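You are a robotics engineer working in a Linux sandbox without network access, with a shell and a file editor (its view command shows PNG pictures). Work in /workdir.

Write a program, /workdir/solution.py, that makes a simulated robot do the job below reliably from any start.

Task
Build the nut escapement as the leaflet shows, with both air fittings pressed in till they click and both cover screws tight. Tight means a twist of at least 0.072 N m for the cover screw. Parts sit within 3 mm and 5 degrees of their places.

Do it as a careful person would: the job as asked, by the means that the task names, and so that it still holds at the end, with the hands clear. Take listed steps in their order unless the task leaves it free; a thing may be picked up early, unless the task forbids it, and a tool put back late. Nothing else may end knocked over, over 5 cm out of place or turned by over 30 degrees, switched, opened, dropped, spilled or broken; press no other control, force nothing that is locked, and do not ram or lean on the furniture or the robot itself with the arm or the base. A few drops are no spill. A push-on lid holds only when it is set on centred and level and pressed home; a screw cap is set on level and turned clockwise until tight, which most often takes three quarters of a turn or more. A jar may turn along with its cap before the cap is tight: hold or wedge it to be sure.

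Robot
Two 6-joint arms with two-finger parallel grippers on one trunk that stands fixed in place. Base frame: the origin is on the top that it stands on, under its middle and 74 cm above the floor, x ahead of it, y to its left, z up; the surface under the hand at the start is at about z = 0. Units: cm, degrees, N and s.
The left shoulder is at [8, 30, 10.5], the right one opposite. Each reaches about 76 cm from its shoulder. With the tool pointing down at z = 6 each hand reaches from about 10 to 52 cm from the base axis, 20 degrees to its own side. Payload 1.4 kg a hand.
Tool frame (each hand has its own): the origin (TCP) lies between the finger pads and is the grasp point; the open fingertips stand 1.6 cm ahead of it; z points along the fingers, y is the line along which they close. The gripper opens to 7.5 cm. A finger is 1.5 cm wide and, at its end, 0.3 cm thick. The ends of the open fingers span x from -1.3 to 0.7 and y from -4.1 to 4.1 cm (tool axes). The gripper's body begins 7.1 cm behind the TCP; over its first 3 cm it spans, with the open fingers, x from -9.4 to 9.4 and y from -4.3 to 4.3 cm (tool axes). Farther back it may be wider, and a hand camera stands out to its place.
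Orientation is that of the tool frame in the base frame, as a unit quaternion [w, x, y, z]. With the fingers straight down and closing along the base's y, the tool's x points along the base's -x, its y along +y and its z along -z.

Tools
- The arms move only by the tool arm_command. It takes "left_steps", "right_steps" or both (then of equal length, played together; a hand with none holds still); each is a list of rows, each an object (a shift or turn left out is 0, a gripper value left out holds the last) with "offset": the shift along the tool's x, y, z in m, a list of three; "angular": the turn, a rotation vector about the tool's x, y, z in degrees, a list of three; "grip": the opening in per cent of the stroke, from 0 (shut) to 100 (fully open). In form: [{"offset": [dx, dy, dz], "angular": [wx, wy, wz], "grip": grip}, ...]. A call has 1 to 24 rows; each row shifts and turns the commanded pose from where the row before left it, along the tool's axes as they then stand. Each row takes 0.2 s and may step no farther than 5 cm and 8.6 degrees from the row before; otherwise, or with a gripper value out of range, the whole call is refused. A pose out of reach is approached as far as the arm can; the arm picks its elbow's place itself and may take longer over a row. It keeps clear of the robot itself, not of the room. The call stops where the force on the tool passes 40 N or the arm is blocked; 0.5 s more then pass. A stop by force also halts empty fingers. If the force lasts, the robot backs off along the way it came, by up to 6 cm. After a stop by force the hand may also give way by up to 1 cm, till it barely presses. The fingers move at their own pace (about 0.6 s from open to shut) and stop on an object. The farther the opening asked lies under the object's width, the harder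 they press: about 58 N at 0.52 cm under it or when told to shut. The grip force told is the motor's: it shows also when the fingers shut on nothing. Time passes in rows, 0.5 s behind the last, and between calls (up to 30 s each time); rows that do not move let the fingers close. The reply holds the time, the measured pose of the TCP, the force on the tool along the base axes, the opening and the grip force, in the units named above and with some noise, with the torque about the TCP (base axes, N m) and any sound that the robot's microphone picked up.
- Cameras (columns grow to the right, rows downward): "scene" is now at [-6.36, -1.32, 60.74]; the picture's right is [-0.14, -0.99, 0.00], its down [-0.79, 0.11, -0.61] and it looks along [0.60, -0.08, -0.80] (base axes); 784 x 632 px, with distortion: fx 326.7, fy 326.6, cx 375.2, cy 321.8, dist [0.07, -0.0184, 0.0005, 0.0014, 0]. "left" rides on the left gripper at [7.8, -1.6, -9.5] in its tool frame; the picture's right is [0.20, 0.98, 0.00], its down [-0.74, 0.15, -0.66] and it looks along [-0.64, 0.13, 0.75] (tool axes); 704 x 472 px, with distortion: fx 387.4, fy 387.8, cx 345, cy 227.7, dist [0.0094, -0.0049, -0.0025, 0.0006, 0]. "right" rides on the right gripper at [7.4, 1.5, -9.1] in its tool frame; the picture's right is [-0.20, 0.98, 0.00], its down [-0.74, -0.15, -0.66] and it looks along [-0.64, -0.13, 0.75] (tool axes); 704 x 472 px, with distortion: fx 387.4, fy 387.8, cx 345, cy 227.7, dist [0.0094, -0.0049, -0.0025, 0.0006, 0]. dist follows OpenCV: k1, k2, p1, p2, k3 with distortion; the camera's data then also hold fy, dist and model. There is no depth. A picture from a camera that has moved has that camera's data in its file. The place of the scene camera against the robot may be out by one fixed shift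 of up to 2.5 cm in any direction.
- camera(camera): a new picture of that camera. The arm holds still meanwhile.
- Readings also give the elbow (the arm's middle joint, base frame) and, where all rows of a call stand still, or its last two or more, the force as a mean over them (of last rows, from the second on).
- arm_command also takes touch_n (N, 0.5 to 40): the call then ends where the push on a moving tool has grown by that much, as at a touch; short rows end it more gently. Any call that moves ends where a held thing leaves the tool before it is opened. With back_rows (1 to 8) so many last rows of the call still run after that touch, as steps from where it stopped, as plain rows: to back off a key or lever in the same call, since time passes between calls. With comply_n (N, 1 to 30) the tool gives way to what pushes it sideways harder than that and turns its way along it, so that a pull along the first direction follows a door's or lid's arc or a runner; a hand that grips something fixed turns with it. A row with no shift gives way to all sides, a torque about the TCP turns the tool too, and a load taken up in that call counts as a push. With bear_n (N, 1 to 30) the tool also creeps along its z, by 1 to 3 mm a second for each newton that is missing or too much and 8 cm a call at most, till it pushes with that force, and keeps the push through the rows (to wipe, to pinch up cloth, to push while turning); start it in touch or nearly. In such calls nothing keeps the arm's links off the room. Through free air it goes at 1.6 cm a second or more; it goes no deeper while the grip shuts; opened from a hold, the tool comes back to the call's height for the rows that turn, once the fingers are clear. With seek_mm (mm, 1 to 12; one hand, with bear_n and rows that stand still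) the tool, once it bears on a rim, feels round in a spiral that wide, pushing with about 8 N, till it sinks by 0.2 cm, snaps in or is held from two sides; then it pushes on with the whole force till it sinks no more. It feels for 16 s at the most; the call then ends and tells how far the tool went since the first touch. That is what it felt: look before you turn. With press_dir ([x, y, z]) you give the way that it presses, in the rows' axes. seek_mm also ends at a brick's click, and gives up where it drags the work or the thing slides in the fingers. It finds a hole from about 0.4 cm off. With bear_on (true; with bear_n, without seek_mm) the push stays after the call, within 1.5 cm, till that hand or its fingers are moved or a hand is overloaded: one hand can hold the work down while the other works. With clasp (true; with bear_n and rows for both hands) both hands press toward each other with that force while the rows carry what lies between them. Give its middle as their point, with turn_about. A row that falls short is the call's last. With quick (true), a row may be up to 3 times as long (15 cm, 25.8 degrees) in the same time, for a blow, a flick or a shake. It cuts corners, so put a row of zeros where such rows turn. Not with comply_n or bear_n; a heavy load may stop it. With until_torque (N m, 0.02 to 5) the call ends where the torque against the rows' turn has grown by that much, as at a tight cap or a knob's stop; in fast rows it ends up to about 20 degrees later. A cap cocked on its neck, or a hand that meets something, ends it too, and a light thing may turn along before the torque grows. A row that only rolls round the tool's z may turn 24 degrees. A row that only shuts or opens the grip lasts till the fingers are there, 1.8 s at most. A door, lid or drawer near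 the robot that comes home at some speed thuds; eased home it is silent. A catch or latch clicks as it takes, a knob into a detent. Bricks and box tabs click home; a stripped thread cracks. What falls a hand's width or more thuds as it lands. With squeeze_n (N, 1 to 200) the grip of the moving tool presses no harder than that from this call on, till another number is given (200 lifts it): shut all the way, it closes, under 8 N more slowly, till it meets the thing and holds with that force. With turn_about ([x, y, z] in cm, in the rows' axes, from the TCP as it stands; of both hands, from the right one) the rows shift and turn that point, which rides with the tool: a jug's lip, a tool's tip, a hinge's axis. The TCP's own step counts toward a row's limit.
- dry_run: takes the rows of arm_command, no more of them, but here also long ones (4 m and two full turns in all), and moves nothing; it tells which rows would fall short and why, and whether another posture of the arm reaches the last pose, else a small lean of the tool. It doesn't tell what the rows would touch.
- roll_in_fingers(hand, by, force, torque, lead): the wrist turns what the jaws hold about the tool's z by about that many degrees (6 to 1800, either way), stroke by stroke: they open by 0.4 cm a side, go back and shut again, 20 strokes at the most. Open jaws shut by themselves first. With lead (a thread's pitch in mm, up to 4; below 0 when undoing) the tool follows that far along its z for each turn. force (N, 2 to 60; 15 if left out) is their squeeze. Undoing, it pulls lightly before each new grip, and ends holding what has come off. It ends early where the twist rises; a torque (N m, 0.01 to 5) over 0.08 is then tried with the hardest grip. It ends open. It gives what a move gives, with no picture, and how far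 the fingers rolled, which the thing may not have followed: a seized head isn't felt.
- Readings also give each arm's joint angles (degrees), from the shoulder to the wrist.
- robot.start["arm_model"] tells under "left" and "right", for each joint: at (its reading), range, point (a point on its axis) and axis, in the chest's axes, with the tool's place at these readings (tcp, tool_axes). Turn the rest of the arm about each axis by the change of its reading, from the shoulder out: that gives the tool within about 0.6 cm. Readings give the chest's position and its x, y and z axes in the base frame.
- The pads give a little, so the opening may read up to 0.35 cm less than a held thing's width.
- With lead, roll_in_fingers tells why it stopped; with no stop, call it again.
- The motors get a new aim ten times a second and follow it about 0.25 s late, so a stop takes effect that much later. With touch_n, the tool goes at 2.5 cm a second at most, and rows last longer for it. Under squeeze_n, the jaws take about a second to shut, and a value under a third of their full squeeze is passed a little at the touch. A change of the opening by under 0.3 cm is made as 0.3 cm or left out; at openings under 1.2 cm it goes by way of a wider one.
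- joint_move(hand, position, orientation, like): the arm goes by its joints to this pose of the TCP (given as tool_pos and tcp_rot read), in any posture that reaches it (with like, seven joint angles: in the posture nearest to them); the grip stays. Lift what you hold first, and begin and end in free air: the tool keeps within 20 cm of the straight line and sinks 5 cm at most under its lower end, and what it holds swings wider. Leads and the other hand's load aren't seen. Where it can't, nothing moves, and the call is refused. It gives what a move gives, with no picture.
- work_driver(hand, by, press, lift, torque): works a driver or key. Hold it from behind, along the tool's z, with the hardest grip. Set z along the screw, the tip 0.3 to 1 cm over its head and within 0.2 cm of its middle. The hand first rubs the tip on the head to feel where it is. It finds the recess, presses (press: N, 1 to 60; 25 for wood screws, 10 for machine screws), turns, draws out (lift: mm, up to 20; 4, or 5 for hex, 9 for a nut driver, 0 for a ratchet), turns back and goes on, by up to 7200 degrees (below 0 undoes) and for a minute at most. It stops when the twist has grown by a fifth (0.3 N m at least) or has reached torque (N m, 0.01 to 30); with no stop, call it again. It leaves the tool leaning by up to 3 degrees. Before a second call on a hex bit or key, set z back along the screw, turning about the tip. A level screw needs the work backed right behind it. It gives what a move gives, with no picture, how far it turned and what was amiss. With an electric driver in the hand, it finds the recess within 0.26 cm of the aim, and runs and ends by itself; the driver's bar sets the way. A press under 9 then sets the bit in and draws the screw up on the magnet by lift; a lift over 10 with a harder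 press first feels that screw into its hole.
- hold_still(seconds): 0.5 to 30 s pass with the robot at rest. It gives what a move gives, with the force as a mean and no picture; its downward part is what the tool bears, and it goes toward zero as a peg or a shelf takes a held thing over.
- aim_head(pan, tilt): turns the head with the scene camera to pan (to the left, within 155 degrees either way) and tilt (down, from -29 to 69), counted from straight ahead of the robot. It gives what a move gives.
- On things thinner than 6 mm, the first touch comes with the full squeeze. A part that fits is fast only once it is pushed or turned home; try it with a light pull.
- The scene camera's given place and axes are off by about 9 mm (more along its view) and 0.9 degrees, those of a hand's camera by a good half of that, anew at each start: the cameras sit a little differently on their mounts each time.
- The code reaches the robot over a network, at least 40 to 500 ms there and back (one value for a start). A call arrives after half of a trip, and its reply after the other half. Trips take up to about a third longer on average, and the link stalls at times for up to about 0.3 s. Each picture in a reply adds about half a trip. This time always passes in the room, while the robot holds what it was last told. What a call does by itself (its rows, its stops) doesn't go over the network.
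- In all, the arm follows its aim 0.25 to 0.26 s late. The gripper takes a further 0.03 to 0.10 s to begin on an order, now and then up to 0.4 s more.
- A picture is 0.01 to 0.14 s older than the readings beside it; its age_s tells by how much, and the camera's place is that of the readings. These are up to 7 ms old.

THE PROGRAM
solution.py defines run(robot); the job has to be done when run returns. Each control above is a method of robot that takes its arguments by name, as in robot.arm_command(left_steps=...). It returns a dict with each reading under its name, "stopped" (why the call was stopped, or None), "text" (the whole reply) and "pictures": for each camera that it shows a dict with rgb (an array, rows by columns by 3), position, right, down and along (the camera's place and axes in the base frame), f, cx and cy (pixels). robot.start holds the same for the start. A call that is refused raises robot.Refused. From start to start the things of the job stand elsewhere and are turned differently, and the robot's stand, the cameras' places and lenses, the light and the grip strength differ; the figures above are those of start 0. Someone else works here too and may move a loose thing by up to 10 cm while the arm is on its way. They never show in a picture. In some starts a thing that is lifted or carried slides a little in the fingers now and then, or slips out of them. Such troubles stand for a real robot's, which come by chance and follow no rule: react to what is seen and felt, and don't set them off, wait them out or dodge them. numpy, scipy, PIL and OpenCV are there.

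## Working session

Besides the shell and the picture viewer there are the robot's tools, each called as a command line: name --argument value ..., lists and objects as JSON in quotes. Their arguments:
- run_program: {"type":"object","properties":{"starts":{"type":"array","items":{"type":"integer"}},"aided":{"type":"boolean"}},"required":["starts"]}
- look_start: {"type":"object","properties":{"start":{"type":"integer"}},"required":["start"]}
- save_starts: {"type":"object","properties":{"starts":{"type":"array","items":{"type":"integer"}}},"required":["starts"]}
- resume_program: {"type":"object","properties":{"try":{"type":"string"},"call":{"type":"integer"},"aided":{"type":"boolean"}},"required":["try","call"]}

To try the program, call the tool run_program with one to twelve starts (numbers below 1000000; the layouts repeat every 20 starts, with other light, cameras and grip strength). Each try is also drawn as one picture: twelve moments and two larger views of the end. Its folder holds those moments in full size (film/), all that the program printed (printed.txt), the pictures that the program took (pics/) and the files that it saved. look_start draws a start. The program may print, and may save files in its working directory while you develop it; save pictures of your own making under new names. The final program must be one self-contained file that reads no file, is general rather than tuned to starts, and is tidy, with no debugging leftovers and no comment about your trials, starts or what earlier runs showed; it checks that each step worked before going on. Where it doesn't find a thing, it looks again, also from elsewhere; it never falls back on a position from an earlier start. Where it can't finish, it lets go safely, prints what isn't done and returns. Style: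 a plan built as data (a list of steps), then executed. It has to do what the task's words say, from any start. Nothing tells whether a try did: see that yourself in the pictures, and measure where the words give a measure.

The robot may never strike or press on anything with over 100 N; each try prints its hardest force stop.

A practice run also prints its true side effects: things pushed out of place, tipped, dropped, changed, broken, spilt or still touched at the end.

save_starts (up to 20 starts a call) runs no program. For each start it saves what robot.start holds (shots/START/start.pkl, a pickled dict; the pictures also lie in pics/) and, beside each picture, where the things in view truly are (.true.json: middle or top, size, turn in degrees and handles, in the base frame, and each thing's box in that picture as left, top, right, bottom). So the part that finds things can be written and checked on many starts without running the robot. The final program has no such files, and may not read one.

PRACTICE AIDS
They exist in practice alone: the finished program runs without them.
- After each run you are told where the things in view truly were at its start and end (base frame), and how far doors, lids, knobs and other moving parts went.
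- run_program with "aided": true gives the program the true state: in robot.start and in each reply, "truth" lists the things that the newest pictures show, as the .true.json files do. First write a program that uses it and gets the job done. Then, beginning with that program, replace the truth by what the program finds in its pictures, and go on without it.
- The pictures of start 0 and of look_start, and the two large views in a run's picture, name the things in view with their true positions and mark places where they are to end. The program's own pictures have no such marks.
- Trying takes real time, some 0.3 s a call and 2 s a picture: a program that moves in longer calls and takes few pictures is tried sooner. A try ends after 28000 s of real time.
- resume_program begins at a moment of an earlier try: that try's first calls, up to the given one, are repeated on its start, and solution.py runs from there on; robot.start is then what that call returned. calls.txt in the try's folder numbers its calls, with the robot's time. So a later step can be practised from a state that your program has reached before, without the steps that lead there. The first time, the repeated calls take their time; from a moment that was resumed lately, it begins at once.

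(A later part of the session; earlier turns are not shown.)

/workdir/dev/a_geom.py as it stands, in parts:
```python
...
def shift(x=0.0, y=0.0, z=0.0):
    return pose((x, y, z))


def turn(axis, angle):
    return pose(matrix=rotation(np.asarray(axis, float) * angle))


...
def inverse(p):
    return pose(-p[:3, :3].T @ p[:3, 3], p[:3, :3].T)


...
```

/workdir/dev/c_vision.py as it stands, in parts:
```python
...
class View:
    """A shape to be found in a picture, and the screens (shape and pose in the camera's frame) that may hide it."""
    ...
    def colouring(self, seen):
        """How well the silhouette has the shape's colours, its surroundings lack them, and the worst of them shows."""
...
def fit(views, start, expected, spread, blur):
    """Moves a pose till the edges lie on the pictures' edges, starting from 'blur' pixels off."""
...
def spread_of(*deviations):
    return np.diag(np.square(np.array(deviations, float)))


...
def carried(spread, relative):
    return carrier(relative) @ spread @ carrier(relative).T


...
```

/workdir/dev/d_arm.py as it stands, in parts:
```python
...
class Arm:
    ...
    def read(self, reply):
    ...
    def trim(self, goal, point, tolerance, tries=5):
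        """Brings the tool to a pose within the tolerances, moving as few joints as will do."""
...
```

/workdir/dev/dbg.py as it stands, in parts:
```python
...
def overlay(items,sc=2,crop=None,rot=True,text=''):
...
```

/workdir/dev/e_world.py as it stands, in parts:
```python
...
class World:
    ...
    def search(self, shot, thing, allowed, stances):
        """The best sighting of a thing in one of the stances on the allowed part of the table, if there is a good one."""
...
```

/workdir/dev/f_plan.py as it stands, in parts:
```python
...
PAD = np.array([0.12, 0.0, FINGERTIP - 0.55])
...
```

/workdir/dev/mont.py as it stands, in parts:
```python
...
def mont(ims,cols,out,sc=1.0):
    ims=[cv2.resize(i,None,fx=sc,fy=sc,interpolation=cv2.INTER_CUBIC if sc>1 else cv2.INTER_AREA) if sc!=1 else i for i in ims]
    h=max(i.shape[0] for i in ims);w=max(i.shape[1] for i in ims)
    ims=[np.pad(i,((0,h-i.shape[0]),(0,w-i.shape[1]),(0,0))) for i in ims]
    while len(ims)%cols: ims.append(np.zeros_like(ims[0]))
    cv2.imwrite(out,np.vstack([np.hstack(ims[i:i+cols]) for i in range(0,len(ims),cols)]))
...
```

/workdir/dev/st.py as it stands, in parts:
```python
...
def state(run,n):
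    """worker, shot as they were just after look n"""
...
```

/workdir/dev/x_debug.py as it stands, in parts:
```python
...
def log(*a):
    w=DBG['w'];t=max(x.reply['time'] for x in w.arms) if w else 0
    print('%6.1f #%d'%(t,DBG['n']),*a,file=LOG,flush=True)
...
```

```bash
cd /workdir/dev; cat c_vision.py; cat st.py; cat t72.py
```

```text
from b_shape import *


# ---------------------------------------------------------------------------
# Pictures, and fitting a shape's edges to them
# ---------------------------------------------------------------------------

# Each colour's range of warmth, greenness and brightness, as logarithms counted from the mat's.
COLOURS = {"mat": ((-0.25, 0.2), (-0.15, 0.15), (-9, 9)),
           "grey": ((0.2, 0.9), (-0.13, 0.13), (-9, 9)),
           "chrome": ((0.15, 0.9), (-0.13, 0.13), (-9, 9)),
           "light": ((0.3, 0.95), (-0.13, 0.13), (-0.2, 9)),
           "dark": ((0.2, 0.85), (-0.13, 0.13), (-9, 0.3)),
           "brass": ((0.95, 9), (0.09, 9), (-9, 9)),
           "amber": ((0.75, 1.9), (0.02, 0.35), (-9, 0.4)),
           "brown": ((0.85, 1.8), (-0.2, 0.05), (-9, 9)),
           "red": ((0.8, 9), (-9, -0.25), (-9, 9)),
           "orange": ((1.35, 9), (-0.38, 0.06), (-1.0, 9)),
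           "blue": ((-9, -0.2), (-0.25, 0.35), (-9, 9))}
COLOUR_INDEX = {name: index for index, name in enumerate(COLOURS)}
DIRECTIONS = 8


def tones(rgb):
    red, green, blue = np.log(cv2.GaussianBlur(rgb.astype(np.float32), (0, 0), 0.7) + 6).transpose(2, 0, 1)
    return np.stack([red - blue, green - blue - 0.55 * (red - blue), (red + green + blue) / 3])


def mat_tone(rgb):
    """The tone of the blue mat, which fills much of the picture."""
    values = tones(rgb).reshape(3, -1)
    bluish = values[0] < np.percentile(values[0], 12) + 0.1
    return np.median(values[:, bluish], axis=1)


class Picture:
    def __init__(self, data, mat):
        self.rgb, self.mat = data["rgb"], mat
        self.focal = np.array([data["f"], data.get("fy", data["f"])])
        self.centre = np.array([data["cx"], data["cy"]])
        self.lens = np.array(data.get("dist", np.zeros(5)), float)
        self.size = np.array(self.rgb.shape[1::-1])
        self.image = cv2.GaussianBlur(self.rgb.astype(np.float32) / 255, (0, 0), 0.6)
        self.blind = np.zeros(self.rgb.shape[:2], np.uint8)

    def project(self, points):
        """Pixels of points in the camera's frame."""
        depth = np.maximum(points[..., 2], 0.5)
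        x, y = np.clip(points[..., 0] / depth, -3, 3), np.clip(points[..., 1] / depth, -3, 3)
        k1, k2, p1, p2, k3 = self.lens
        r = np.minimum(x * x + y * y, 2.6)
        bulge = 1 + r * (k1 + r * (k2 + r * k3))
        return self.centre + self.focal * np.stack([x * bulge + 2 * p1 * x * y + p2 * (r + 2 * x * x),
                                                    y * bulge + 2 * p2 * x * y + p1 * (r + 2 * y * y)], axis=-1)

    def rays(self, pixels):
        plane = ((np.array(pixels, float) - self.centre) / self.focal).reshape(-1, 1, 2)
        return np.c_[cv2.undistortPoints(plane, np.eye(3), self.lens).reshape(-1, 2), np.ones(len(plane))]

    def at(self, layer, pixels):
        columns, rows = np.clip(np.round(pixels), 0, self.size - 1).astype(int).T
        return layer[..., rows, columns]

    def shows(self, pixels):
        return ((pixels > 3) & (pixels < self.size - 4)).all(axis=-1) & (self.at(self.blind, pixels) == 0)

    def silhouette(self, shape, seen, margin=0):
        layer = np.zeros_like(self.blind)
        for block in shape.blocks:
            corners = apply(seen, block.corners)
            if corners[:, 2].min() > 0.5:
                cv2.fillConvexPoly(layer, cv2.convexHull(np.round(self.project(corners)).astype(np.int32)), 1)
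        return cv2.dilate(layer, np.ones((2 * margin + 1,) * 2, np.uint8))

    def colours(self):
        """For each colour, how well each pixel has it."""
        values = tones(self.rgb) - self.mat[:, None, None].astype(np.float32)
        layers = {name: np.min([np.clip(0.5 + np.minimum(value - low, high - value) / soft, 0, 1)
                                for value, (low, high), soft in zip(values, ranges, (0.16, 0.08, 0.4))], axis=0)
                  for name, ranges in COLOURS.items()}
        glare = np.clip((self.image[..., :2].min(axis=2) - 0.85) / 0.1, 0, 0.8)
        for name, alike in (("brass", glare), ("amber", glare), ("grey", glare), ("chrome", glare),
                            ("light", 0.7 * layers["grey"]), ("dark", 0.5 * layers["grey"])):
            layers[name] = np.maximum(layers[name], alike)
        return np.array(list(layers.values()))

    def slopes(self):
        """For each direction, how clearly each pixel lies on an edge with that normal."""
        across, down = (cv2.Sobel(self.image, -1, *order) / 8 for order in ((1, 0), (0, 1)))
        xx, yy, xy = (across ** 2).sum(axis=2), (down ** 2).sum(axis=2), (across * down).sum(axis=2)
        contrast = (xx + yy) / (self.image.mean(axis=2) + 0.15) ** 2
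        angle = np.arctan2(2 * xy, xx - yy)
        return np.array([contrast / (contrast + 0.07 ** 2) * np.maximum(np.cos(angle - 2 * np.pi * k / DIRECTIONS), 0) ** 2
                         for k in range(DIRECTIONS)], np.float32)

    def crossings(self, pixels, normals, reach):
        """Offsets and strengths of the strongest edges across each normal."""
        steps = np.arange(-reach - 1.5, reach + 1.6, 0.5)
        profile = sum(cv2.remap(self.image, ((pixels + aside * normals[:, ::-1] * (-1, 1))[:, None]
                                             + steps[:, None] * normals[:, None]).astype(np.float32),
                                None, cv2.INTER_CUBIC, borderMode=cv2.BORDER_REPLICATE) for aside in (-1, 0, 1)) / 3
        slope = np.linalg.norm(profile[:, 2:] - profile[:, :-2], axis=2)
        before, here, after = slope[:, :-2], slope[:, 1:-1], slope[:, 2:]
        peak = (here > before) & (here >= after)
        strength = peak * here / (profile[:, 2:-2].mean(axis=2) + 0.15)
        offset = steps[2:-2] + peak * 0.25 * (before - after) / np.minimum(before - 2 * here + after, -1e-9)
        best = np.argsort(-strength, axis=1)[:, :5]
        return np.take_along_axis(offset, best, 1), np.take_along_axis(strength, best, 1)


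class View:
    """A shape to be found in a picture, and the screens (shape and pose in the camera's frame) that may hide it."""

    def __init__(self, picture, shape, screens=()):
        self.picture, self.shape, self.screens = picture, shape, screens

    def scale(self, seen):
        """Pixels to the centimetre."""
        return self.picture.focal[0] / norm(apply(seen, self.shape.middle))

    def open_to_sight(self, points):
        clear = self.picture.shows(self.picture.project(points)) & (points[:, 2] > 2)
        for shape, seen in self.screens:
            back = inverse(seen)
            clear[clear] = ~shape.hides(back[:3, 3], apply(back, points[clear]), 0.06)
        return clear

    def edges(self, seen):
        """Points, weights, pixels and normals of the edges in sight, and their share of all that face the camera."""
        rows = self.shape.edges(inverse(seen)[:3, 3])
        points = apply(seen, rows[:, :3])
        pixels = self.picture.project(points)
        run = self.picture.project(points + 0.01 * rows[:, 3:6] @ seen[:3, :3].T) - pixels
        keep = self.open_to_sight(points) & (np.linalg.norm(run, axis=1) * points[:, 2] > 0.002 * self.picture.focal[0])
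        return rows[keep, :3], rows[keep, 6], pixels[keep], unit(run[keep])[:, ::-1] * (-1, 1), keep.sum() / max(len(keep), 1)

    def shifts(self, seen, points, normals):
        """How each edge point moves along its normal, in pixels, as the pose changes."""
        local = apply(seen, points)
        scaled = normals * self.picture.focal / local[:, 2:]
        along = np.c_[scaled, -(scaled * local[:, :2]).sum(axis=1) / local[:, 2]] @ seen[:3, :3]
        return np.c_[along, np.radians(np.cross(points, along))]

    def has_colours(self, seen, points, colours):
        """How well the points that are in sight show their colours, and those colours."""
        points = apply(seen, points)
        clear = self.open_to_sight(points)
        layers = self.picture.at(self.picture.colours, self.picture.project(points[clear]))
        return layers[[COLOUR_INDEX[colour] for colour in colours[clear]], np.arange(clear.sum())], colours[clear]

    def colouring(self, seen):
        """How well the silhouette has the shape's colours, its surroundings lack them, and the worst of them shows."""
        outline = self.shape.outline(inverse(seen)[:3, 3])
        (inner, colours), (outer, _) = self.has_colours(seen, *outline[1:3]), self.has_colours(seen, *outline[3:])
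        inner = np.maximum(inner, 0.5 * (colours == "chrome"))
        parts = [inner, 1 - outer] + [inner[colours == colour] for colour in set(colours)]
        means = [float(part.sum() + 0.5) / (len(part) + 1) for part in parts]
        return means[0], means[1], min(means[2:], default=0.0)

    def borrowed(self, seen):
        """The share of the edges in sight that run along edges of the screens."""
        _, weights, pixels, normals, _ = self.edges(seen)
        shared, reach = np.zeros(len(pixels), bool), 0.8 + 0.08 * self.scale(seen)
        for shape, placed in self.screens:
            _, _, others, their_normals, _ = View(self.picture, shape).edges(placed)
            offsets = others - pixels[:, None]
            shared |= ((np.abs((offsets * normals[:, None]).sum(axis=2)) < reach) & (np.abs(normals @ their_normals.T) > 0.97)
                       & (np.linalg.norm(offsets, axis=2) < reach + 0.25 * self.scale(seen))).any(axis=1)
        return float(weights @ shared / max(weights.sum(), 1.0))


class Match:
    """A pose in the camera's frame, its spread, and the share of the edges that the picture bears out."""

    def __init__(self, seen, spread, support=0.0, in_sight=0.0, count=0):
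        self.seen, self.spread, self.support, self.in_sight, self.count = seen, spread, support, in_sight, count


def nearest_edges(offsets, strengths, expected, blur):
    """The likely offset of each edge point and the trust in it."""
    odds = strengths ** 2 / (strengths ** 2 + 0.06 ** 2) * np.sqrt(np.minimum(strengths, 0.6))
    odds = odds * np.exp(-0.5 * ((offsets - expected[:, None]) / blur) ** 2)
    total = odds.sum(axis=1)
    return (odds * offsets).sum(axis=1) / np.maximum(total, 1e-12), total / (total + 0.03)


def fit(views, start, expected, spread, blur):
    """Moves a pose till the edges lie on the pictures' edges, starting from 'blur' pixels off."""
    seen, stiffness = start, np.linalg.inv(spread)
    for blur in np.geomspace(max(blur, 1.0), 0.7, 3 + int(2.2 * math.log(max(blur, 1.0)))):
        found = []
        for view in views:
            points, weights, pixels, normals, in_sight = view.edges(seen)
            if len(points) < 8:
                return Match(expected, spread)
            found.append((view, points, weights, pixels, normals,
                          view.picture.crossings(pixels, normals, max(3, round(2.5 * blur)))))
        for _ in range(3):
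            total, pull = stiffness.copy(), -stiffness @ twist_of(inverse(expected) @ seen)
            borne, weight = 0.0, 0.0
            for view, points, weights, pixels, normals, crossings in found:
                moved = ((view.picture.project(apply(seen, points)) - pixels) * normals).sum(axis=1)
                offset, trust = nearest_edges(*crossings, moved, blur)
                shifts = view.shifts(seen, points, normals)
                weighted = shifts.T * trust * weights / (2 * blur) ** 2
                total, pull = total + weighted @ shifts, pull + weighted @ (offset - moved)
                borne, weight = borne + trust @ weights, weight + weights.sum()
            seen = seen @ from_twist(np.linalg.solve(total, pull))
    return Match(seen, np.linalg.inv(total), borne / weight, in_sight, len(points))


def best_fit(views, expected, spread, tries=1):
    """The best of several fits that start scattered as widely as the pose is uncertain."""
    points, _, _, normals, _ = views[0].edges(expected)
    if len(points) < 8:
        return Match(expected, spread)
    shifts = views[0].shifts(expected, points, normals)
    blur = math.sqrt(((shifts @ spread) * shifts).sum(axis=1).mean())
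    scatter = np.random.default_rng(0).multivariate_normal(np.zeros(6), spread, tries)
    matches = [fit(views, expected, expected, spread, min(blur, 14.0))]
    for index, twist in enumerate(scatter[1:]):
        matches.append(fit(views, expected @ from_twist(twist * (index > 0)), expected, spread, min(blur / 2, 3 + index % 3 * 3)))
    return max(matches, key=lambda match: match.support * match.count ** 0.25
               * (1 - 0.002 * surprise(twist_of(inverse(expected) @ match.seen), spread)))


def surprise(change, spread):
    return float(change @ np.linalg.solve(spread, change))


def spread_of(*deviations):
    return np.diag(np.square(np.array(deviations, float)))


def carrier(relative):
    """What a small change of one frame does to another, which has the pose 'relative' in the first."""
    axes, origin = relative[:3, :3], relative[:3, 3]
    return np.block([[axes.T, axes.T @ np.radians(np.cross(np.eye(3), origin)).T], [np.zeros((3, 3)), axes.T]])


def carried(spread, relative):
    return carrier(relative) @ spread @ carrier(relative).T


# ---------------------------------------------------------------------------
# Searching a picture for a shape that lies in a known way, anywhere and turned anyhow
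# ---------------------------------------------------------------------------

TILE = 48


class Search:
    def __init__(self, picture, camera, taken, blind, outlines=0):
        """'camera' is the camera's pose; 'taken' marks the pixels of other things, 'blind' those of the robot and
        'outlines' edges that don't count."""
        self.picture, self.camera, self.blind = picture, camera, blind | outlines
        self.taken = np.maximum(taken, blind).astype(np.float32)
        self.stacks = {}

    def stack(self, step):
        """Edge layers, then colour layers, then layers for the lack of each colour, one cell to 'step' pixels."""
        if step not in self.stacks:
            free, seeing = 1 - self.taken, 1 - self.blind
            slopes = np.array([cv2.dilate(layer, np.ones((step | 1,) * 2, np.uint8)) for layer in self.picture.slopes])
            layers = np.vstack([(1.4 * slopes - 0.8 * slopes.mean(axis=0)) * seeing + 0.2 * (1 - seeing),
                                self.picture.colours * free + 0.4 * self.taken,
                                (1 - self.picture.colours) * free + 0.7 * self.taken]).astype(np.float32)
            cells = np.array([cv2.GaussianBlur(cv2.blur(layer, (step | 1,) * 2)[::step, ::step], (0, 0), 0.6) for layer in layers])
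            width = TILE // step
            padded = np.pad(cells, ((0, 0), (width, width), (width, width)), constant_values=0.25)
            self.stacks[step] = np.lib.stride_tricks.sliding_window_view(padded, (width, width), axis=(1, 2))
        return self.stacks[step]

    def on_plane(self, pixels, height):
        rays = self.picture.rays(pixels) @ self.camera[:3, :3].T
        return self.camera[:3, 3] + rays * (height - self.camera[2, 3]) / np.minimum(rays[:, 2:], -0.05)

    def scores(self, shape, placed, step):
        """How well the shape matches at each shift within a tile."""
        seen = inverse(self.camera) @ placed
        edges, inner, inner_colours, outer, outer_colours = shape.outline(inverse(seen)[:3, 3])
        pixels = self.picture.project(apply(seen, np.vstack([edges[:, :3], inner, outer, edges[:, :3] + 0.05 * edges[:, 3:6]])))
        run = pixels[-len(edges):] - pixels[:len(edges)]
        layers = np.r_[np.round(np.arctan2(run[:, 0], -run[:, 1]) / np.pi * DIRECTIONS).astype(int) % DIRECTIONS,
                       [DIRECTIONS + COLOUR_INDEX[colour] for colour in inner_colours],
                       [DIRECTIONS + len(COLOURS) + COLOUR_INDEX[colour] for colour in outer_colours]].astype(int)
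        weights = np.r_[0.5 * edges[:, 6] / edges[:, 6].sum(), np.full(len(inner), 0.33 / len(inner)),
                        np.full(len(outer), 0.17 / max(len(outer), 1))].astype(np.float32)
        stack = self.stack(step)
        cells = np.round(pixels[:-len(edges)] / step).astype(int) + TILE // step - TILE // step // 2
        columns, rows = np.clip(cells, 0, np.array(stack.shape[2:0:-1]) - 1).T
        return np.tensordot(weights, stack[layers, rows, columns], 1)

    def candidates(self, shape, lying, period, allowed, count):
        """The best poses, each 'lying' moved and turned in the plane; the looks repeat every 'period' degrees."""
        middle = apply(lying, shape.middle)
        lying = shift(-middle[0], -middle[1]) @ lying
        own = self.picture.colours[[COLOUR_INDEX[colour] for colour in set(shape.skin[2])]].max(axis=0) * (1 - self.taken)
        own, found = cv2.blur(own, (3, 3)), []
        for u, v in itertools.product(*(range(TILE // 2, size + TILE // 2, TILE) for size in self.picture.size)):
            spot = self.on_plane([(u, v)], middle[2])[0]
            distance = norm(spot - self.camera[:3, 3])
            scale = self.picture.focal[0] / apply(inverse(self.camera), spot)[2]
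            half = TILE // 2 + int(0.3 * shape.radius * scale)
            coloured = own[max(v - half, 0):v + half, max(u - half, 0):u + half]
            if not allowed(spot, 0.13 * distance) or (coloured > 0.5).sum() < min(0.25 * (shape.radius * scale) ** 2, 250):
                continue
            step = max(size for size in (1, 2, 3, 4, 6, 8) if size <= max(1, (0.12 + 0.04 * shape.radius) * scale))
            turns = np.arange(0, period, period / math.ceil(period / min(20, 3.2 * math.degrees(step / scale / shape.radius))))
            scores = np.array([self.scores(shape, flat(*spot[:2], yaw=yaw) @ lying, step) for yaw in turns])
            peaks = (scores == maximum_filter(scores, (3, 7, 7), mode=("wrap", "nearest", "nearest"))) & (scores > 0.8 * scores.max())
            for index, row, column in np.argwhere(peaks):
                pixel = np.array([u, v]) + (np.array([column, row]) - TILE // step // 2) * step
                found.append((scores[index, row, column], self.on_plane([pixel], middle[2])[0], turns[index]))
        chosen = []
        for _, spot, yaw in sorted(found, key=lambda item: -item[0]):
            if len(chosen) < count and allowed(spot, 0.0) and all(
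                    norm(spot - other) > 0.3 + 0.15 * shape.radius or abs(wrap((yaw - turned) * 360 / period)) * period / 360 > 25
                    for other, turned in chosen):
                chosen.append((spot, yaw))
        return [flat(*spot[:2], yaw=yaw) @ lying for spot, yaw in chosen]
from dbg import *
from h_run import *
class Rob:
    def __init__(s,start): s.start=start
_start=pickle.load(open('/workdir/shots/0/start.pkl','rb'))
def state(run,n):
    """worker, shot as they were just after look n"""
    d=pickle.load(open(glob.glob(f'/workdir/runs/{run}*')[0]+f'/s{n:03d}.pkl','rb'));s=d['state']
    k=Worker(Rob(_start));w=k.world
    w.errors.values,w.errors.spread,w.base_anchor,w.mats,w.bare=s['values'],s['spread'],s['anchor'],s['mats'],s['bare']
    for n_,(p,st,ob,c,ls,*lf) in s['things'].items():
        t=w.things[n_];t.pose,t.stance,t.on_base,t.confirmed,t.last_spot=p,st,ob,c,ls;t.lifted=bool(lf and lf[0]) or ob is not None
    for a,(q,pl,op,cam,h,sh) in zip(w.arms,s['arms']):
        a.joints,a.play,a.opening,a.camera,a.shoulder=q,pl,op,cam,sh;a.aim=q.copy();a.reading=tool_pose(sh,q)
        if h:
            g=Grip((0,0,0),X,1);g.__dict__.update(h[3]);a.held=Held(w.things[h[0]],g,h[1]);a.held.settled=h[2]
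    pic=dict(d['pic']);pic['rgb']=cv2.imdecode(pic['rgb'],1)
    arm={'left':w.arms[0],'right':w.arms[1]}.get(d['cam'])
    return k,Shot(pic,w.mats[d['cam']],w.errors,w.arms,arm)
from st import *
import sys,e_world
run=sys.argv[1];name=sys.argv[2].replace('1','first ').replace('2','second ');ims=[]
for n in map(int,sys.argv[3].split(',')):
    k,sh=state(run,n);w=k.world;th=w.things[name];t0=time.time();th.lifted=True;th.forget()
    if len(sys.argv)>4: th.last_spot=np.array([*map(float,sys.argv[4].split(',')),0])
    log=[];oi=Sighting.__init__
    def init(s,*a,**kw): oi(s,*a,**kw);log.append(s) if s.view.shape is th.shape else 0
    Sighting.__init__=init
    r=w.search_on_top(sh,th,w.on_table);Sighting.__init__=oi
    print(n,'result',r is not None,len(log),'%.0fs'%(time.time()-t0))
    log.sort(key=lambda s:-s.merit)
    for s in log[:3]: print('  ',apply(s.pose,th.shape.middle).round(1),'tilt %.0f sup %.2f in %.2f out %.2f pal %.2f vis %.2f bor %.2f'%(tilt_of(s.pose),s.match.support,s.inner,s.outer,s.palest,s.match.in_sight,s.view.borrowed(s.match.seen)),s.good,s.clear,'clash',w.clashes(th,s),'gap %.2f'%w.gaps(th,s.pose).min())
    s=r or log[0];ims.append(overlay([(s.view,s.match.seen)],2,250,text=str(n)))
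mont(ims,min(len(ims),4),'/workdir/tmp/a.png',1)
```

```bash
cd /workdir/dev; cat fake.py; cat t50.py; cat mo.py; cat ed.py
```

```text
# control-flow smoke test: ideal kinematic robot, vision replaced by beliefs
from t17 import *
import h_run,g_work,random
from h_run import *
class Fake:
    class Refused(Exception): pass
    def __init__(s,st):
        s.start=st;s.t=0;s.P={};s.op={'left':7.5,'right':7.5};s.width=0;s.say='';s.mz=.05;s.calls=0;s.slip=0
        for k in s.op:
            w,x,y,z=st[k+'_tcp_rot'];s.P[k]=pose(st[k+'_tool_pos'],Rotation.from_quat([x,y,z,w]).as_matrix())
        s.cam={k:inverse(s.P[k])@stated_pose(st['pictures'][k]) for k in s.op}
    def reply(s,stopped=None):
        r={'time':s.t,'stopped':stopped,'text':'x '+s.say};s.say='';s.calls+=1
        for k,o in(('left',1),('right',-1)):
            P=s.P[k];x,y,z,w=Rotation.from_matrix(P[:3,:3]).as_quat();q=joint_angles(s.sh[k],P);q[[0,4,5]]*=-o;q[4]+=90
            r.update({k+'_tool_pos':P[:3,3].tolist(),k+'_tcp_rot':[w,x,y,z],k+'_joint angles':np.insert(q,2,0),k+'_opening':s.op[k],k+'_wrist_force':[0,0,0],k+'_moment':[0,0,s.mz]})
        return r
    def arm_command(s,**a):
        for k in s.op:
            rows=a.get(k+'_steps',());assert len(rows)<=24
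            for row in rows:
                assert norm(row['offset'])<=.05 and norm(row['angular'])<=8.6,row
                s.P[k]=s.P[k]@from_twist(np.r_[np.array(row['offset'])*100,row['angular']]);s.t+=.2
                if 'grip' in row: s.op[k]=max(row['grip']*.075,s.width*(row['grip']<5))
            if rows and any(x.held and x.side==k for x in s.w.arms) and random.random()<s.slip: s.op[k]=0;return s.reply('left the tool')
        s.t+=.8;return s.reply()
    def joint_move(s,hand,position,orientation):
        w,x,y,z=orientation;s.P[hand]=pose(position,Rotation.from_quat([x,y,z,w]).as_matrix());return s.reply()
    def dry_run(s,**a): return {'text':'every row is in reach'}
    def aim_head(s,**a): return s.reply()
    def camera(s,camera):
        p=dict(s.start['pictures'][camera])
        if camera!='scene':
            C=s.P[camera]@s.cam[camera];p.update(position=C[:3,3],right=C[:3,0],down=C[:3,1],along=C[:3,2])
        return {'pictures':{camera:p},'text':''}
import d_arm
d_arm.FRICTION_LAG[:]=.001;d_arm.AZIMUTH_PLAY=0.
def go(lay,slip=0):
    R=Fake(pickle.load(open(f'/workdir/shots/{lay}/start.pkl','rb')));R.slip=slip;B=build(lay)
    for n,t in B.things.items():
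        if t.pose is None and n.split()[-1] in GRIPS: t.pose,t.stance=flat(20,B.base.pose[1,3]-14)@t.stable[0],t.stable[0]
    def survey(k,step):
        R.w=w=k.world;R.sh={a.side:a.shoulder for a in w.arms}
        for n,t in B.things.items(): w.things[n].pose,w.things[n].stance=t.pose,t.stance
        bare(w);k.park()
    PLAN[0].skill=survey
    def review(w,shot,wanted=None):
        if wanted.pose is None: wanted.pose,wanted.stance=flat(20,w.base.pose[1,3]-14,0,random.random()*360)@wanted.stable[0],wanted.stable[0]
        wanted.confirmed=True;bare(w)
    World.review=review;World.check=lambda *a:None;World.locate_base=lambda *a:True;World.locate_fitted=lambda *a:None
    World.shows=lambda w,shot,th,seat:(True,seat) if th.pose is not None else (False,None);Held.measure=lambda *a:None
    if not hasattr(Worker,'_c'): Worker._c,Worker._p,Worker._t=Worker.close_on,Worker.press,Worker.twist
    def close_on(k,th,g): R.width=g.grip.width;return k._c(th,g)
    def press(k,arm): R.say='heard: snap';k._p(arm)
    def twist(k,arm,tools):
        R.width=.88;R.mz=.25 if arm.opening<1 else .05;return k._t(arm,tools)
    Worker.close_on,Worker.press,Worker.twist=close_on,press,twist
    g_work.log=lambda *a:None;g_work.DBG={'screw':lambda *a:0}
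    t0=time.time();run(R);print(lay,'t',round(R.t),'calls',R.calls,'cpu %.0f'%(time.time()-t0),flush=True)
if __name__=='__main__':
    for a in sys.argv[2:]: go(int(a),float(sys.argv[1]))
from st import *
import sys
run=sys.argv[1];name=sys.argv[2].replace('1','first ').replace('2','second ');ims=[]
for n in map(int,sys.argv[3].split(',')):
    k,sh=state(run,n);w=k.world;th=w.things[name];t0=time.time()
    th.lifted=th.lifted or 'L' in sys.argv[4];acc=[]
    if 'F' in sys.argv[4]: th.forget()
    oa=w.accept
    w.accept=lambda t,s:(acc.append((t,s)),oa(t,s))
    if sh.arm: w.review(sh,th)
    else: w.find(sh,w.missing(),th)
    s=[s for t,s in acc if t is th]
    txt='%d %s '%(n,sh.arm.side[0] if sh.arm else 's')
    if th.pose is None: txt+='none'
    else:
        txt+='%s tilt %.0f '%(th.middle.round(1),tilt_of(th.pose))
        if s: s=s[-1];txt+='sup %.2f in %.2f pal %.2f vis %.2f bor %.2f %s'%(s.match.support,s.inner,s.palest,s.match.in_sight,s.view.borrowed(s.match.seen),'loose'*(s.stance is None))
        else: txt+='holder'
        if 'P' in sys.argv[4]:
            step=[p for p in PLAN if p.thing==name][0];g,spot,final=k.planner.next_move(th,*k.goal(step))
            txt+=' | '+str(g and (g.arm.side[0],g.grip.point.tolist(),g.grip.axis.round(1).tolist(),round(tilt_of(th.guess()@g.tool@turn(X,180))),final))
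    print(txt,'others',[t.name.split()[-1][:4] for t,_ in acc if t is not th],'%.0fs'%(time.time()-t0),flush=True)
    if th.pose is not None: ims.append(overlay([(w.view(sh,th,th.pose),inverse(sh.camera())@th.pose)],2,200,text=str(n)))
if ims: mont(ims,min(len(ims),4),'/workdir/tmp/a.png',1)
import sys,glob,cv2
from mont import mont
run=glob.glob(f'/workdir/runs/{sys.argv[1]}*')[0];ims=[]
for n in sys.argv[2].split(','):
    im=cv2.imread(f'{run}/o{int(n):03d}.jpg')
    if len(sys.argv)>5:
        x0,y0,x1,y1=map(int,sys.argv[5].split(','));im=im[y0:y1,x0:x1].copy();cv2.putText(im,n,(5,28),0,1,(0,255,255),2)
    ims.append(im)
mont(ims,int(sys.argv[3]),'/workdir/tmp/a.png',float(sys.argv[4]))
def sub(f,a,b,n=1):
    f='/workdir/dev/'+f
    t=open(f).read();assert t.count(a)>=1,(f,a);assert n==0 or t.count(a)==1,('many',f,a);open(f,'w').write(t.replace(a,b))
def cut(f,a,b,new):
    """replace from a up to (not incl.) b"""
    f='/workdir/dev/'+f
    t=open(f).read();assert t.count(a)==1,(t.count(a),a);i=t.index(a);j=t.index(b,i+1) if b else len(t);open(f,'w').write(t[:i]+new+t[j:])
```

```bash
cd /workdir/dev; grep -n "def viewpoint" -A28 f_plan.py; grep -E "#9[1-8] " ../runs/029_start54/log.txt | cut -c1-170 | head -50
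```

```text
84:    def viewpoint(self, point, distance, roll=0.0, slant=0.0):
85-        """Link angles from which the camera has the point in view beside the fingers, and how poor that view is."""
86-        arm, options = self.arm, []
87-        azimuth = math.degrees(math.atan2(*(point - arm.shoulder)[1::-1]))
88-        for lean, spin, farther in itertools.product((-20, -10, 0, 10, 20, 30), (0, 35, -35, 70, -70), (0.8, 1, 1.25, 1.6, 2)):
89-            facing = turn(Z, azimuth) @ turn(Y, 180 - lean) @ turn(Z, wrap(roll + spin))
90-            sight = (facing @ arm.camera)[:3, :3] @ unit((0, -0.17, 1))
91-            tool = shift(*(point - farther * distance * sight - (facing @ arm.camera)[:3, 3])) @ facing
92-            links = arm.links_for(tool)
93-            if joint_margin(links) > 2 and links[2] < 135 and apply(tool, self.outline())[:, 2].min() > self.height:
94-                options.append((abs(angle_between(sight, -Z) - slant) / 30 + abs(spin) / 70 + 3 * abs(math.log(farther)), len(options), tool))
95-        for cost, _, tool in sorted(options):
96-            if self.airy(tool, hand_points(STROKE)[0]) and elbow_room(self.world, arm, arm.links_for(tool)):
97-                return arm.links_for(tool), cost
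98-        return None, math.inf
99-
100-
101-class Grip:
102-    """Where the pads meet a thing, the direction in which they close, the width between them and how the thing
103-    moves as they do, all in its own frame."""
104-
105-    def __init__(self, point, axis, width, cost=0.0, settling=UPRIGHT, floor=0.0):
106-        self.point, self.axis, self.width = np.array(point, float), np.array(axis, float), width
107-        self.cost, self.settling, self.floor = cost, settling, floor
108-
109-
110-def round_grips(height, width, cost=0.0):
111-    return [Grip((0, 0, height), rotation(Z * angle) @ X, width, cost) for angle in range(0, 180, 15)]
112-
1209.7 #91   held second screw [ 0.02  0.01 -0.01  0.3  -0.08  0.07] sup 0.91 n 47 open 0.77 true err [0.08 0.11 0.02] tilt 0.2/0
1209.7 #91   base [ 0.02  0.02 -0.06  0.04  0.01 -0.11] sup 0.87 in 0.98 out 0.97 vis 0.11 n 62 sd [0.029, 0.016, 0.029]
1209.7 #91   host cover [-2.71 -3.19  3.62  0.    0.16 -0.33]
1219.5 #91   trim True 6 [-0.01  0.02  0.07  0.5  -0.2  -0.04]
1219.5 #92   held second screw [ 0.01  0.01 -0.02  0.35  0.35  0.05] sup 0.92 n 48 open 0.77 true err [0.02 0.09 0.06] tilt 1.0/1
1219.5 #92   base [-0.01  0.01 -0.02  0.04  0.04 -0.11] sup 0.87 in 0.98 out 0.97 vis 0.10 n 60 sd [0.028, 0.015, 0.026]
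1219.5 #92   host cover [-2.7  -3.19  3.62  0.    0.16 -0.2 ]
1228.2 #92   trim False 6 [ 0.23  0.05  0.06 -0.12 -0.37  0.15] bias [-0.34  0.32 -1.02 -0.05  0.13 -0.14] fr [0.38 0.83 0.9  0.69 0.59 0.6 ]
1230.3 #92   height 3.03 off [-0.44  0.37  3.03  0.94  1.07 -0.15] lag [-0.62  2.23 -0.31  0.48 -0.7   0.39] F [-3.6  1.8  5.6]
1234.2 #92   trim True 2 [-0.01  0.    0.   -0.32  0.19 -0.16]
1236.2 #92   height 2.89 off [-0.61  0.28  2.9   1.13  1.34  0.24] lag [-0.61  1.69 -0.17  0.66 -1.08 -0.45] F [-3.2  0.8  3.9]
1236.2 #92   feel [0. 0. 0.]
1245.4 #92   trim False 6 [ 0.01  0.1  -0.09  0.17 -0.11 -0.47] bias [-0.34  0.32 -1.02  0.15  0.18 -0.13] fr [0.38 0.84 0.9  0.81 0.61 0.56]
1247.5 #92   height 2.95 off [-0.22  0.1   2.95  1.09  0.03  0.86] lag [-0.49  1.71 -1.26  0.39  0.51 -0.18] F [-3.5  0.9  2. ]
1253.8 #92   trim True 3 [-0.01  0.01 -0.05  0.22  0.23  0.69]
1255.9 #92   height 2.89 off [-0.13  0.02  2.89  0.45  0.76 -0.64] lag [-0.18  2.   -0.23 -0.5   0.15  0.33] F [-1.9 -1.2  4.8]
1257.2 #93   held second screw [ 0.01  0.01 -0.19  0.39  7.98  0.05] sup 0.73 n 53 open 0.77 true err [0.81 0.1  0.08] tilt 7.8/20
1257.2 #93   base [-0.05  0.01  0.01  0.06  0.11 -0.09] sup 0.87 in 0.98 out 0.97 vis 0.11 n 62 sd [0.029, 0.015, 0.027]
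1257.2 #93   host cover [-2.69 -3.2   3.63  0.01  0.16 -0.15]
1268.2 #93   trim True 6 [ 0.01 -0.01 -0.   -0.34 -0.33 -0.1 ]
1268.2 #94   held second screw [-0.06 -0.04  0.1  -0.6   9.88  0.01] sup 0.66 n 55 open 0.77 true err [ 0.84  0.18 -0.31] tilt 1.6/28
1268.2 #94   base [-0.04 -0.    0.    0.02  0.1  -0.03] sup 0.89 in 0.99 out 0.97 vis 0.10 n 60 sd [0.03, 0.017, 0.027]
1268.2 #94   host cover [-2.69 -3.19  3.64  0.01  0.16 -0.14]
1276.9 #94   trim False 6 [-0.15  0.12 -0.1   0.2   0.09  0.25] bias [-0.32  0.26 -1.04  0.15  0.05  0.12] fr [0.34 0.72 0.9  0.72 0.54 0.7 ]
1276.9 #95   held second screw [-0.16 -0.01  0.23 -1.49 12.94 -0.08] sup 0.66 n 57 open 0.77 true err [ 0.86  0.17 -0.46] tilt 3.3/29
1276.9 #95   base [ 0.04  0.08  0.    0.12 -0.06  0.01] sup 0.88 in 0.97 out 0.97 vis 0.10 n 61 sd [0.03, 0.017, 0.028]
1276.9 #95   host cover [-2.68 -3.18  3.65  0.    0.16 -0.25]
1285.6 #95   trim True 6 [-0.02 -0.02 -0.06 -0.08 -0.05  0.37]
1287.7 #95   height 2.50 off [ 0.05  0.01  2.5   1.09 -0.6  -0.43] lag [-0.41  1.11 -1.23 -0.47 -0.38  0.54] F [-2.4  1.5 -0.5]
1289.1 #95   height 2.27 off [-0.11 -0.14  2.27 -0.6   0.43  0.01] lag [-0.49  0.12  0.54 -1.28  0.41 -0.73] F [3.3 0.4 4.6]
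1292.6 #95   height 2.20 off [-0.21 -0.1   2.2  -0.42  0.53 -0.37] lag [-0.42  1.44 -0.08 -0.41  0.24  0.43] F [-2.2  0.5  3. ]
1294.2 #95   height 2.02 off [-0.34 -0.13  2.02 -0.42  0.89  0.11] lag [ 0.33  1.65  0.7  -1.27 -1.08 -0.55] F [ 0.2 -1.6  5.8]
1297.7 #95   height 2.00 off [-0.46 -0.07  2.   -0.22  1.15 -0.07] lag [ 0.25  1.39 -0.01 -0.36 -0.4   0.75] F [-1.7  0.1  3.7]
1299.2 #95   height 1.78 off [-0.64 -0.08  1.78 -0.24  1.69 -0.12] lag [ 0.19  1.6   0.53 -0.88 -1.89  0.68] F [-0.4 -0.9  4.7]
1302.7 #95   height 1.71 off [-0.7  -0.12  1.72 -0.13  1.78  0.49] lag [ 0.25  1.43  0.33 -0.59 -0.99 -0.18] F [-1.5 -1.   4.2]
1304.2 #95   height 1.60 off [-0.74 -0.11  1.6  -0.17  1.88 -0.08] lag [ 0.22  1.52  0.81 -1.07 -2.09  0.73] F [-0.7 -1.8  6.3]
1307.7 #95   height 1.57 off [-0.77 -0.1   1.58 -0.15  1.99 -0.08] lag [ 0.17  1.43  0.37 -0.51 -1.19  0.7 ] F [-1.5 -1.1  4.7]
1309.2 #95   height 1.41 off [-0.78 -0.2   1.41 -0.38  2.01  0.03] lag [ 0.22  1.59  0.6  -0.68 -2.11 -0.66] F [ 0.1 -2.6  5.1]
1312.7 #95   height 0.91 off [-0.71 -0.16  0.92 -0.23  1.81 -0.05] lag [ 0.23  1.37  0.32 -0.39 -0.99  0.72] F [-1.7 -0.4  3.8]
1314.2 #95   height 0.81 off [-0.68 -0.22  0.81 -0.35  1.71 -0.06] lag [ 0.2   1.38  0.38 -0.39 -1.86  0.72] F [ 0.3 -1.8  4.7]
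1317.7 #95   height -0.33 off [-0.47 -0.33 -0.33 -0.59  0.98  0.4 ] lag [-0.36  1.29  0.19 -0.22 -0.07 -0.19] F [-0.8  0.9  3.8]
1319.2 #95   height 0.32 off [-0.03  0.04  0.32  0.01  0.08 -0.05] lag [ 0.21 -0.48 -2.12  1.1  -0.52  0.72] F [-0.1 -1.1 -2.9]
1319.2 #95 LET_GO
1323.3 #96   base [-0.05  0.01 -0.    0.03  0.09  0.01] sup 0.89 in 0.96 out 0.97 vis 0.10 n 56 sd [0.032, 0.018, 0.028]
1323.3 #96   shows False [-0.02  0.08 -0.44 -0.8  -1.38 -0.78]
1323.3 #96 SITS second screw False [-0.02  0.08 -0.44 -0.8  -1.38 -0.78] sup 0.76
1323.3 #96 SETBACK the second screw doesn't sit in its place
1323.3 #96 RECOVER
1330.1 #97   base [-0.   -0.2  -0.03 -0.33  0.06 -0.16] sup 0.89 in 0.88 out 0.97 vis 0.33 n 214 sd [0.013, 0.009, 0.021]
1330.1 #97   shows True [-0.02  0.05 -0.01 -0.11 -0.04  2.11]
```

```bash
cd /workdir/dev; cat > t73.py <<'E'
from st import *
import sys
run=sys.argv[1];ims=[]
for n in map(int,sys.argv[2].split(',')):
    k,sh=state(run,n);arm=sh.arm;h=arm.held
    k0,sh0=state(run,int(sys.argv[3]));first=sh0.arm.held.pose
    view,back=View(sh.picture,h.thing.shape,sh.screens[:1]),inverse(arm.camera)
    fp=shift(*-PAD)@first;out=[]
    for ang in range(-35,36,5):
        best=None
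        for x,z in((0,0),(0,.15),(0,-.15),(.15,0),(-.15,0)):
            T=back@shift(*PAD)@shift(x,0,z)@turn(Y,ang)@fp
            m=fit([view],T,T,carried(spread_of(.1,.05,.1,.8,2,.8),fp),2.0)
            if best is None or m.support>best.support: best=m
        c=view.colouring(best.seen);out.append((ang,best,c))
    print(n,' '.join('%d:%.2f/%d/%.2f'%(a,m.support,m.count,c[1]) for a,m,c in out if a>=-10))
    a,m,c=max(out,key=lambda o:o[1].support);ims.append(overlay([(view,m.seen)],3,110,text='%d %d'%(n,a)));ims.append(overlay([(view,m.seen)][:1],3,110,text='raw') if 0 else ims[-1]*0);ims.pop()
mont(ims,len(ims),'/workdir/tmp/a.png',1)
E
python3 t73.py 029_start54 92,93,94,95 92
```

```text
92 -10:0.79/32/0.85 -5:0.88/40/0.99 0:0.90/48/0.99 5:0.87/50/0.99 10:0.85/51/0.99 15:0.52/61/0.88 20:0.48/62/0.88 25:0.45/63/0.98 30:0.45/59/0.99 35:0.34/66/0.99
93 -10:0.63/27/0.99 -5:0.49/43/0.99 0:0.69/50/0.99 5:0.73/51/0.99 10:0.76/54/0.99 15:0.42/57/0.92 20:0.36/59/0.89 25:0.36/61/0.94 30:0.37/60/0.95 35:0.33/65/0.98
94 -10:0.67/28/0.99 -5:0.43/38/0.99 0:0.43/47/0.99 5:0.59/57/0.99 10:0.69/56/0.99 15:0.64/57/0.99 20:0.61/56/0.99 25:0.33/61/0.96 30:0.33/61/1.00 35:0.35/65/0.99
95 -10:0.69/26/0.99 -5:0.40/37/0.99 0:0.47/52/0.99 5:0.53/56/0.99 10:0.64/57/0.99 15:0.64/56/0.99 20:0.63/57/0.99 25:0.38/60/0.92 30:0.36/61/0.90 35:0.34/63/0.88
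```

View /workdir/tmp/a.png

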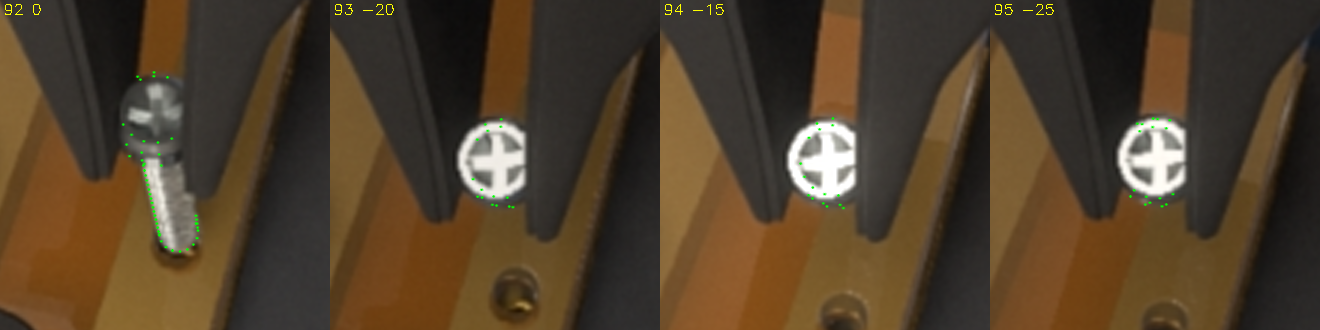

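```bash
cd /workdir/dev; sed -i "s/(a,m.support,m.count,c\[1\]) for a,m,c in out if a>=-10/(a,m.support,m.count,c[0]) for a,m,c in out if a<=15/" t73.py; python3 t73.py 029_start54 92,93,94,95 92; grep -h "held.*screw" ../runs/02[579]_*/log.txt | awk '{for(i=1;i<=NF;i++) if($i=="sup") print $(i+1)}' | sort -n | awk '{a[NR]=$1} END{print NR, a[1],a[2],a[3],a[4],a[5],a[6],a[int(NR*.05)],a[int(NR*.1)],a[int(NR*.25)],a[int(NR*.5)]}'
```

```text
92 -35:0.85/16/0.90 -30:0.89/15/0.89 -25:0.87/18/0.93 -20:0.86/17/0.94 -15:0.86/17/0.95 -10:0.79/32/0.97 -5:0.88/40/0.99 0:0.90/48/0.99 5:0.87/50/0.89 10:0.85/51/0.88 15:0.52/61/0.76
93 -35:0.84/19/0.98 -30:0.86/16/0.97 -25:0.86/17/0.95 -20:0.90/15/0.98 -15:0.90/15/0.95 -10:0.63/27/0.87 -5:0.49/43/0.60 0:0.69/50/0.61 5:0.73/51/0.60 10:0.76/54/0.60 15:0.42/57/0.59
94 -35:0.82/17/0.97 -30:0.87/15/0.98 -25:0.87/18/0.91 -20:0.88/15/0.96 -15:0.89/15/0.95 -10:0.67/28/0.88 -5:0.43/38/0.69 0:0.43/47/0.65 5:0.59/57/0.59 10:0.69/56/0.59 15:0.64/57/0.61
95 -35:0.87/19/0.98 -30:0.91/16/0.96 -25:0.92/18/0.92 -20:0.89/16/0.94 -15:0.90/17/0.85 -10:0.69/26/0.74 -5:0.40/37/0.68 0:0.47/52/0.61 5:0.53/56/0.59 10:0.64/57/0.59 15:0.64/56/0.63
150 0.66 0.66 0.69 0.73 0.74 0.76 0.77 0.80 0.85 0.88
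```

```bash
cd /workdir/dev; cat > t74.py <<'E'
import glob,re,numpy as np
for f in sorted(glob.glob('/workdir/runs/02[579]_*/log.txt')):
    cur=None;rows=[]
    L=open(f).read().split('\n');on=False;seq=[]
    for l in L:
        if 'ENTER' in l: on=True;seq=[];name=None;trim=None
        if not on: continue
        m=re.search(r'held (\w+ ?\w*) \[.*?\] sup (\S+).*tilt (\S+)/(\d+)',l)
        if m: name=m[1];seq.append('t%s'%m[4]) if not seq or seq[-1]!='t'+m[4] else 0
        m=re.search(r'trim (\w+) \d+ \[(.*?)\]',l)
        if m: trim=np.array(m[2].split(),float)
        m=re.search(r'height (\S+) off \[(.*?)\]',l)
        if m and name and 'screw' in name:
            o=np.array(m[2].split(),float);h=float(m[1])
            seq.append('%s(%.2f>%.2f)'%('X' if h>2.75 else 'ok',np.hypot(*trim[:2]),np.hypot(*o[:2])))
            if h<=2.75:
                on=False
                if any(s[0]=='X' for s in seq): print(f.split('/')[-2][:3],f.split('/')[-2][9:],' '.join(seq))
        if 'SETBACK' in l or 'LET_GO' in l:
            if on and name and 'screw' in name: print(f.split('/')[-2],' '.join(seq),l[-40:])
            on=False
E
python3 t74.py
```

```text
025 44 t2 X(0.02>0.17) ok(0.02>0.21)
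025 52 t2 X(0.05>0.10) X(0.02>0.02) X(0.12>0.07) X(0.16>0.34) t3 t1 X(0.03>0.04) X(0.02>0.12) X(0.15>0.17) X(0.04>0.21) t2 X(0.03>0.11) X(0.09>0.18) X(0.03>0.05) X(0.05>0.13) t1 ok(0.02>0.17)
025_start52 t10 t7 X(0.02>0.12) X(0.02>0.03) X(0.02>0.05) X(0.01>0.14) t7 t8 X(0.03>0.07) X(0.09>0.12) X(0.05>0.14) X(0.09>0.18) t8 t9 X(0.01>0.03) X(0.02>0.11) X(0.04>0.18) X(0.09>0.18) t7 t8 X(0.03>0.08) 1 SETBACK the second screw doesn't go in
025_start52 t8 t9 X(0.02>0.07) X(0.10>0.10) X(0.03>0.08) X(0.03>0.21) t8 X(0.00>0.14) X(0.05>0.05) X(0.02>0.06) X(0.04>0.02) t9 X(0.02>0.16) X(0.04>0.06) X(0.01>0.20) X(0.04>0.09) t9 t8 X(0.03>0.09) 9 SETBACK the second screw doesn't go in
025_start52 t10 t8 X(0.00>0.07) X(0.04>0.09) X(0.08>0.10) X(0.02>0.14) t9 X(0.02>0.12) X(0.05>0.13) X(0.09>0.17) X(0.04>0.10) t9 X(0.01>0.07) X(0.19>0.09) X(0.01>0.11) X(0.02>0.24) t10 X(0.02>0.06) 7 SETBACK the second screw doesn't go in
025_start52 t10 t8 X(0.02>0.06) X(0.03>0.11) X(0.02>0.03) X(0.04>0.03) t8 X(0.03>0.07) X(0.01>0.13) X(0.01>0.11) X(0.03>0.22) t7 t8 X(0.03>0.06) X(0.06>0.14) X(0.23>0.25) X(0.04>0.17) t9 t8 X(0.14>0.26) 5 SETBACK the second screw doesn't go in
025_start52 t10 X(0.01>0.10) X(0.03>0.04) X(0.03>0.21) X(0.04>0.04) t10 X(0.04>0.05) X(0.04>0.12) X(0.06>0.09) X(0.07>0.23) t9 t10 X(0.01>0.19) X(0.07>0.10) X(0.14>0.26) X(0.03>0.15) t9 t8 X(0.03>0.08) 4 SETBACK the second screw doesn't go in
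027 43 t2 t3 t0 X(0.04>0.21) ok(0.06>0.11)
027 43 t1 t0 X(0.35>0.33) X(0.04>0.26) X(0.04>0.29) ok(0.04>0.08)
027 45 t1 t0 X(0.02>0.14) X(0.02>0.05) ok(0.04>0.09)
027 51 t3 t1 t0 X(0.03>0.22) ok(0.23>0.14)
027 51 t1 t7 t2 X(0.03>0.02) X(0.05>0.04) X(0.05>0.20) X(0.03>0.13) t6 t0 t1 ok(0.03>0.30)
027 57 t3 t1 X(0.04>0.09) X(0.04>0.49) ok(0.15>0.14)
027 61 t2 t1 X(0.17>0.16) ok(0.06>0.04)
029 48 t0 X(0.03>0.25) ok(0.03>0.26)
029 54 t0 t1 X(0.24>0.57) X(0.01>0.67) X(0.10>0.24) X(0.01>0.13) t20 t28 t29 ok(0.03>0.05)
029 64 t2 t1 X(0.06>0.04) X(0.05>0.12) X(0.03>0.36) X(0.35>0.46) t1 X(0.03>0.22) ok(0.09>0.03)
029 67 t0 X(0.04>0.15) ok(0.12>0.21)
029 70 t1 t0 X(0.01>0.22) ok(0.04>0.13)
029 70 t1 t0 t1 X(0.09>0.27) ok(0.01>0.12)
029 75 t2 t0 X(0.13>0.12) ok(0.00>0.14)
```

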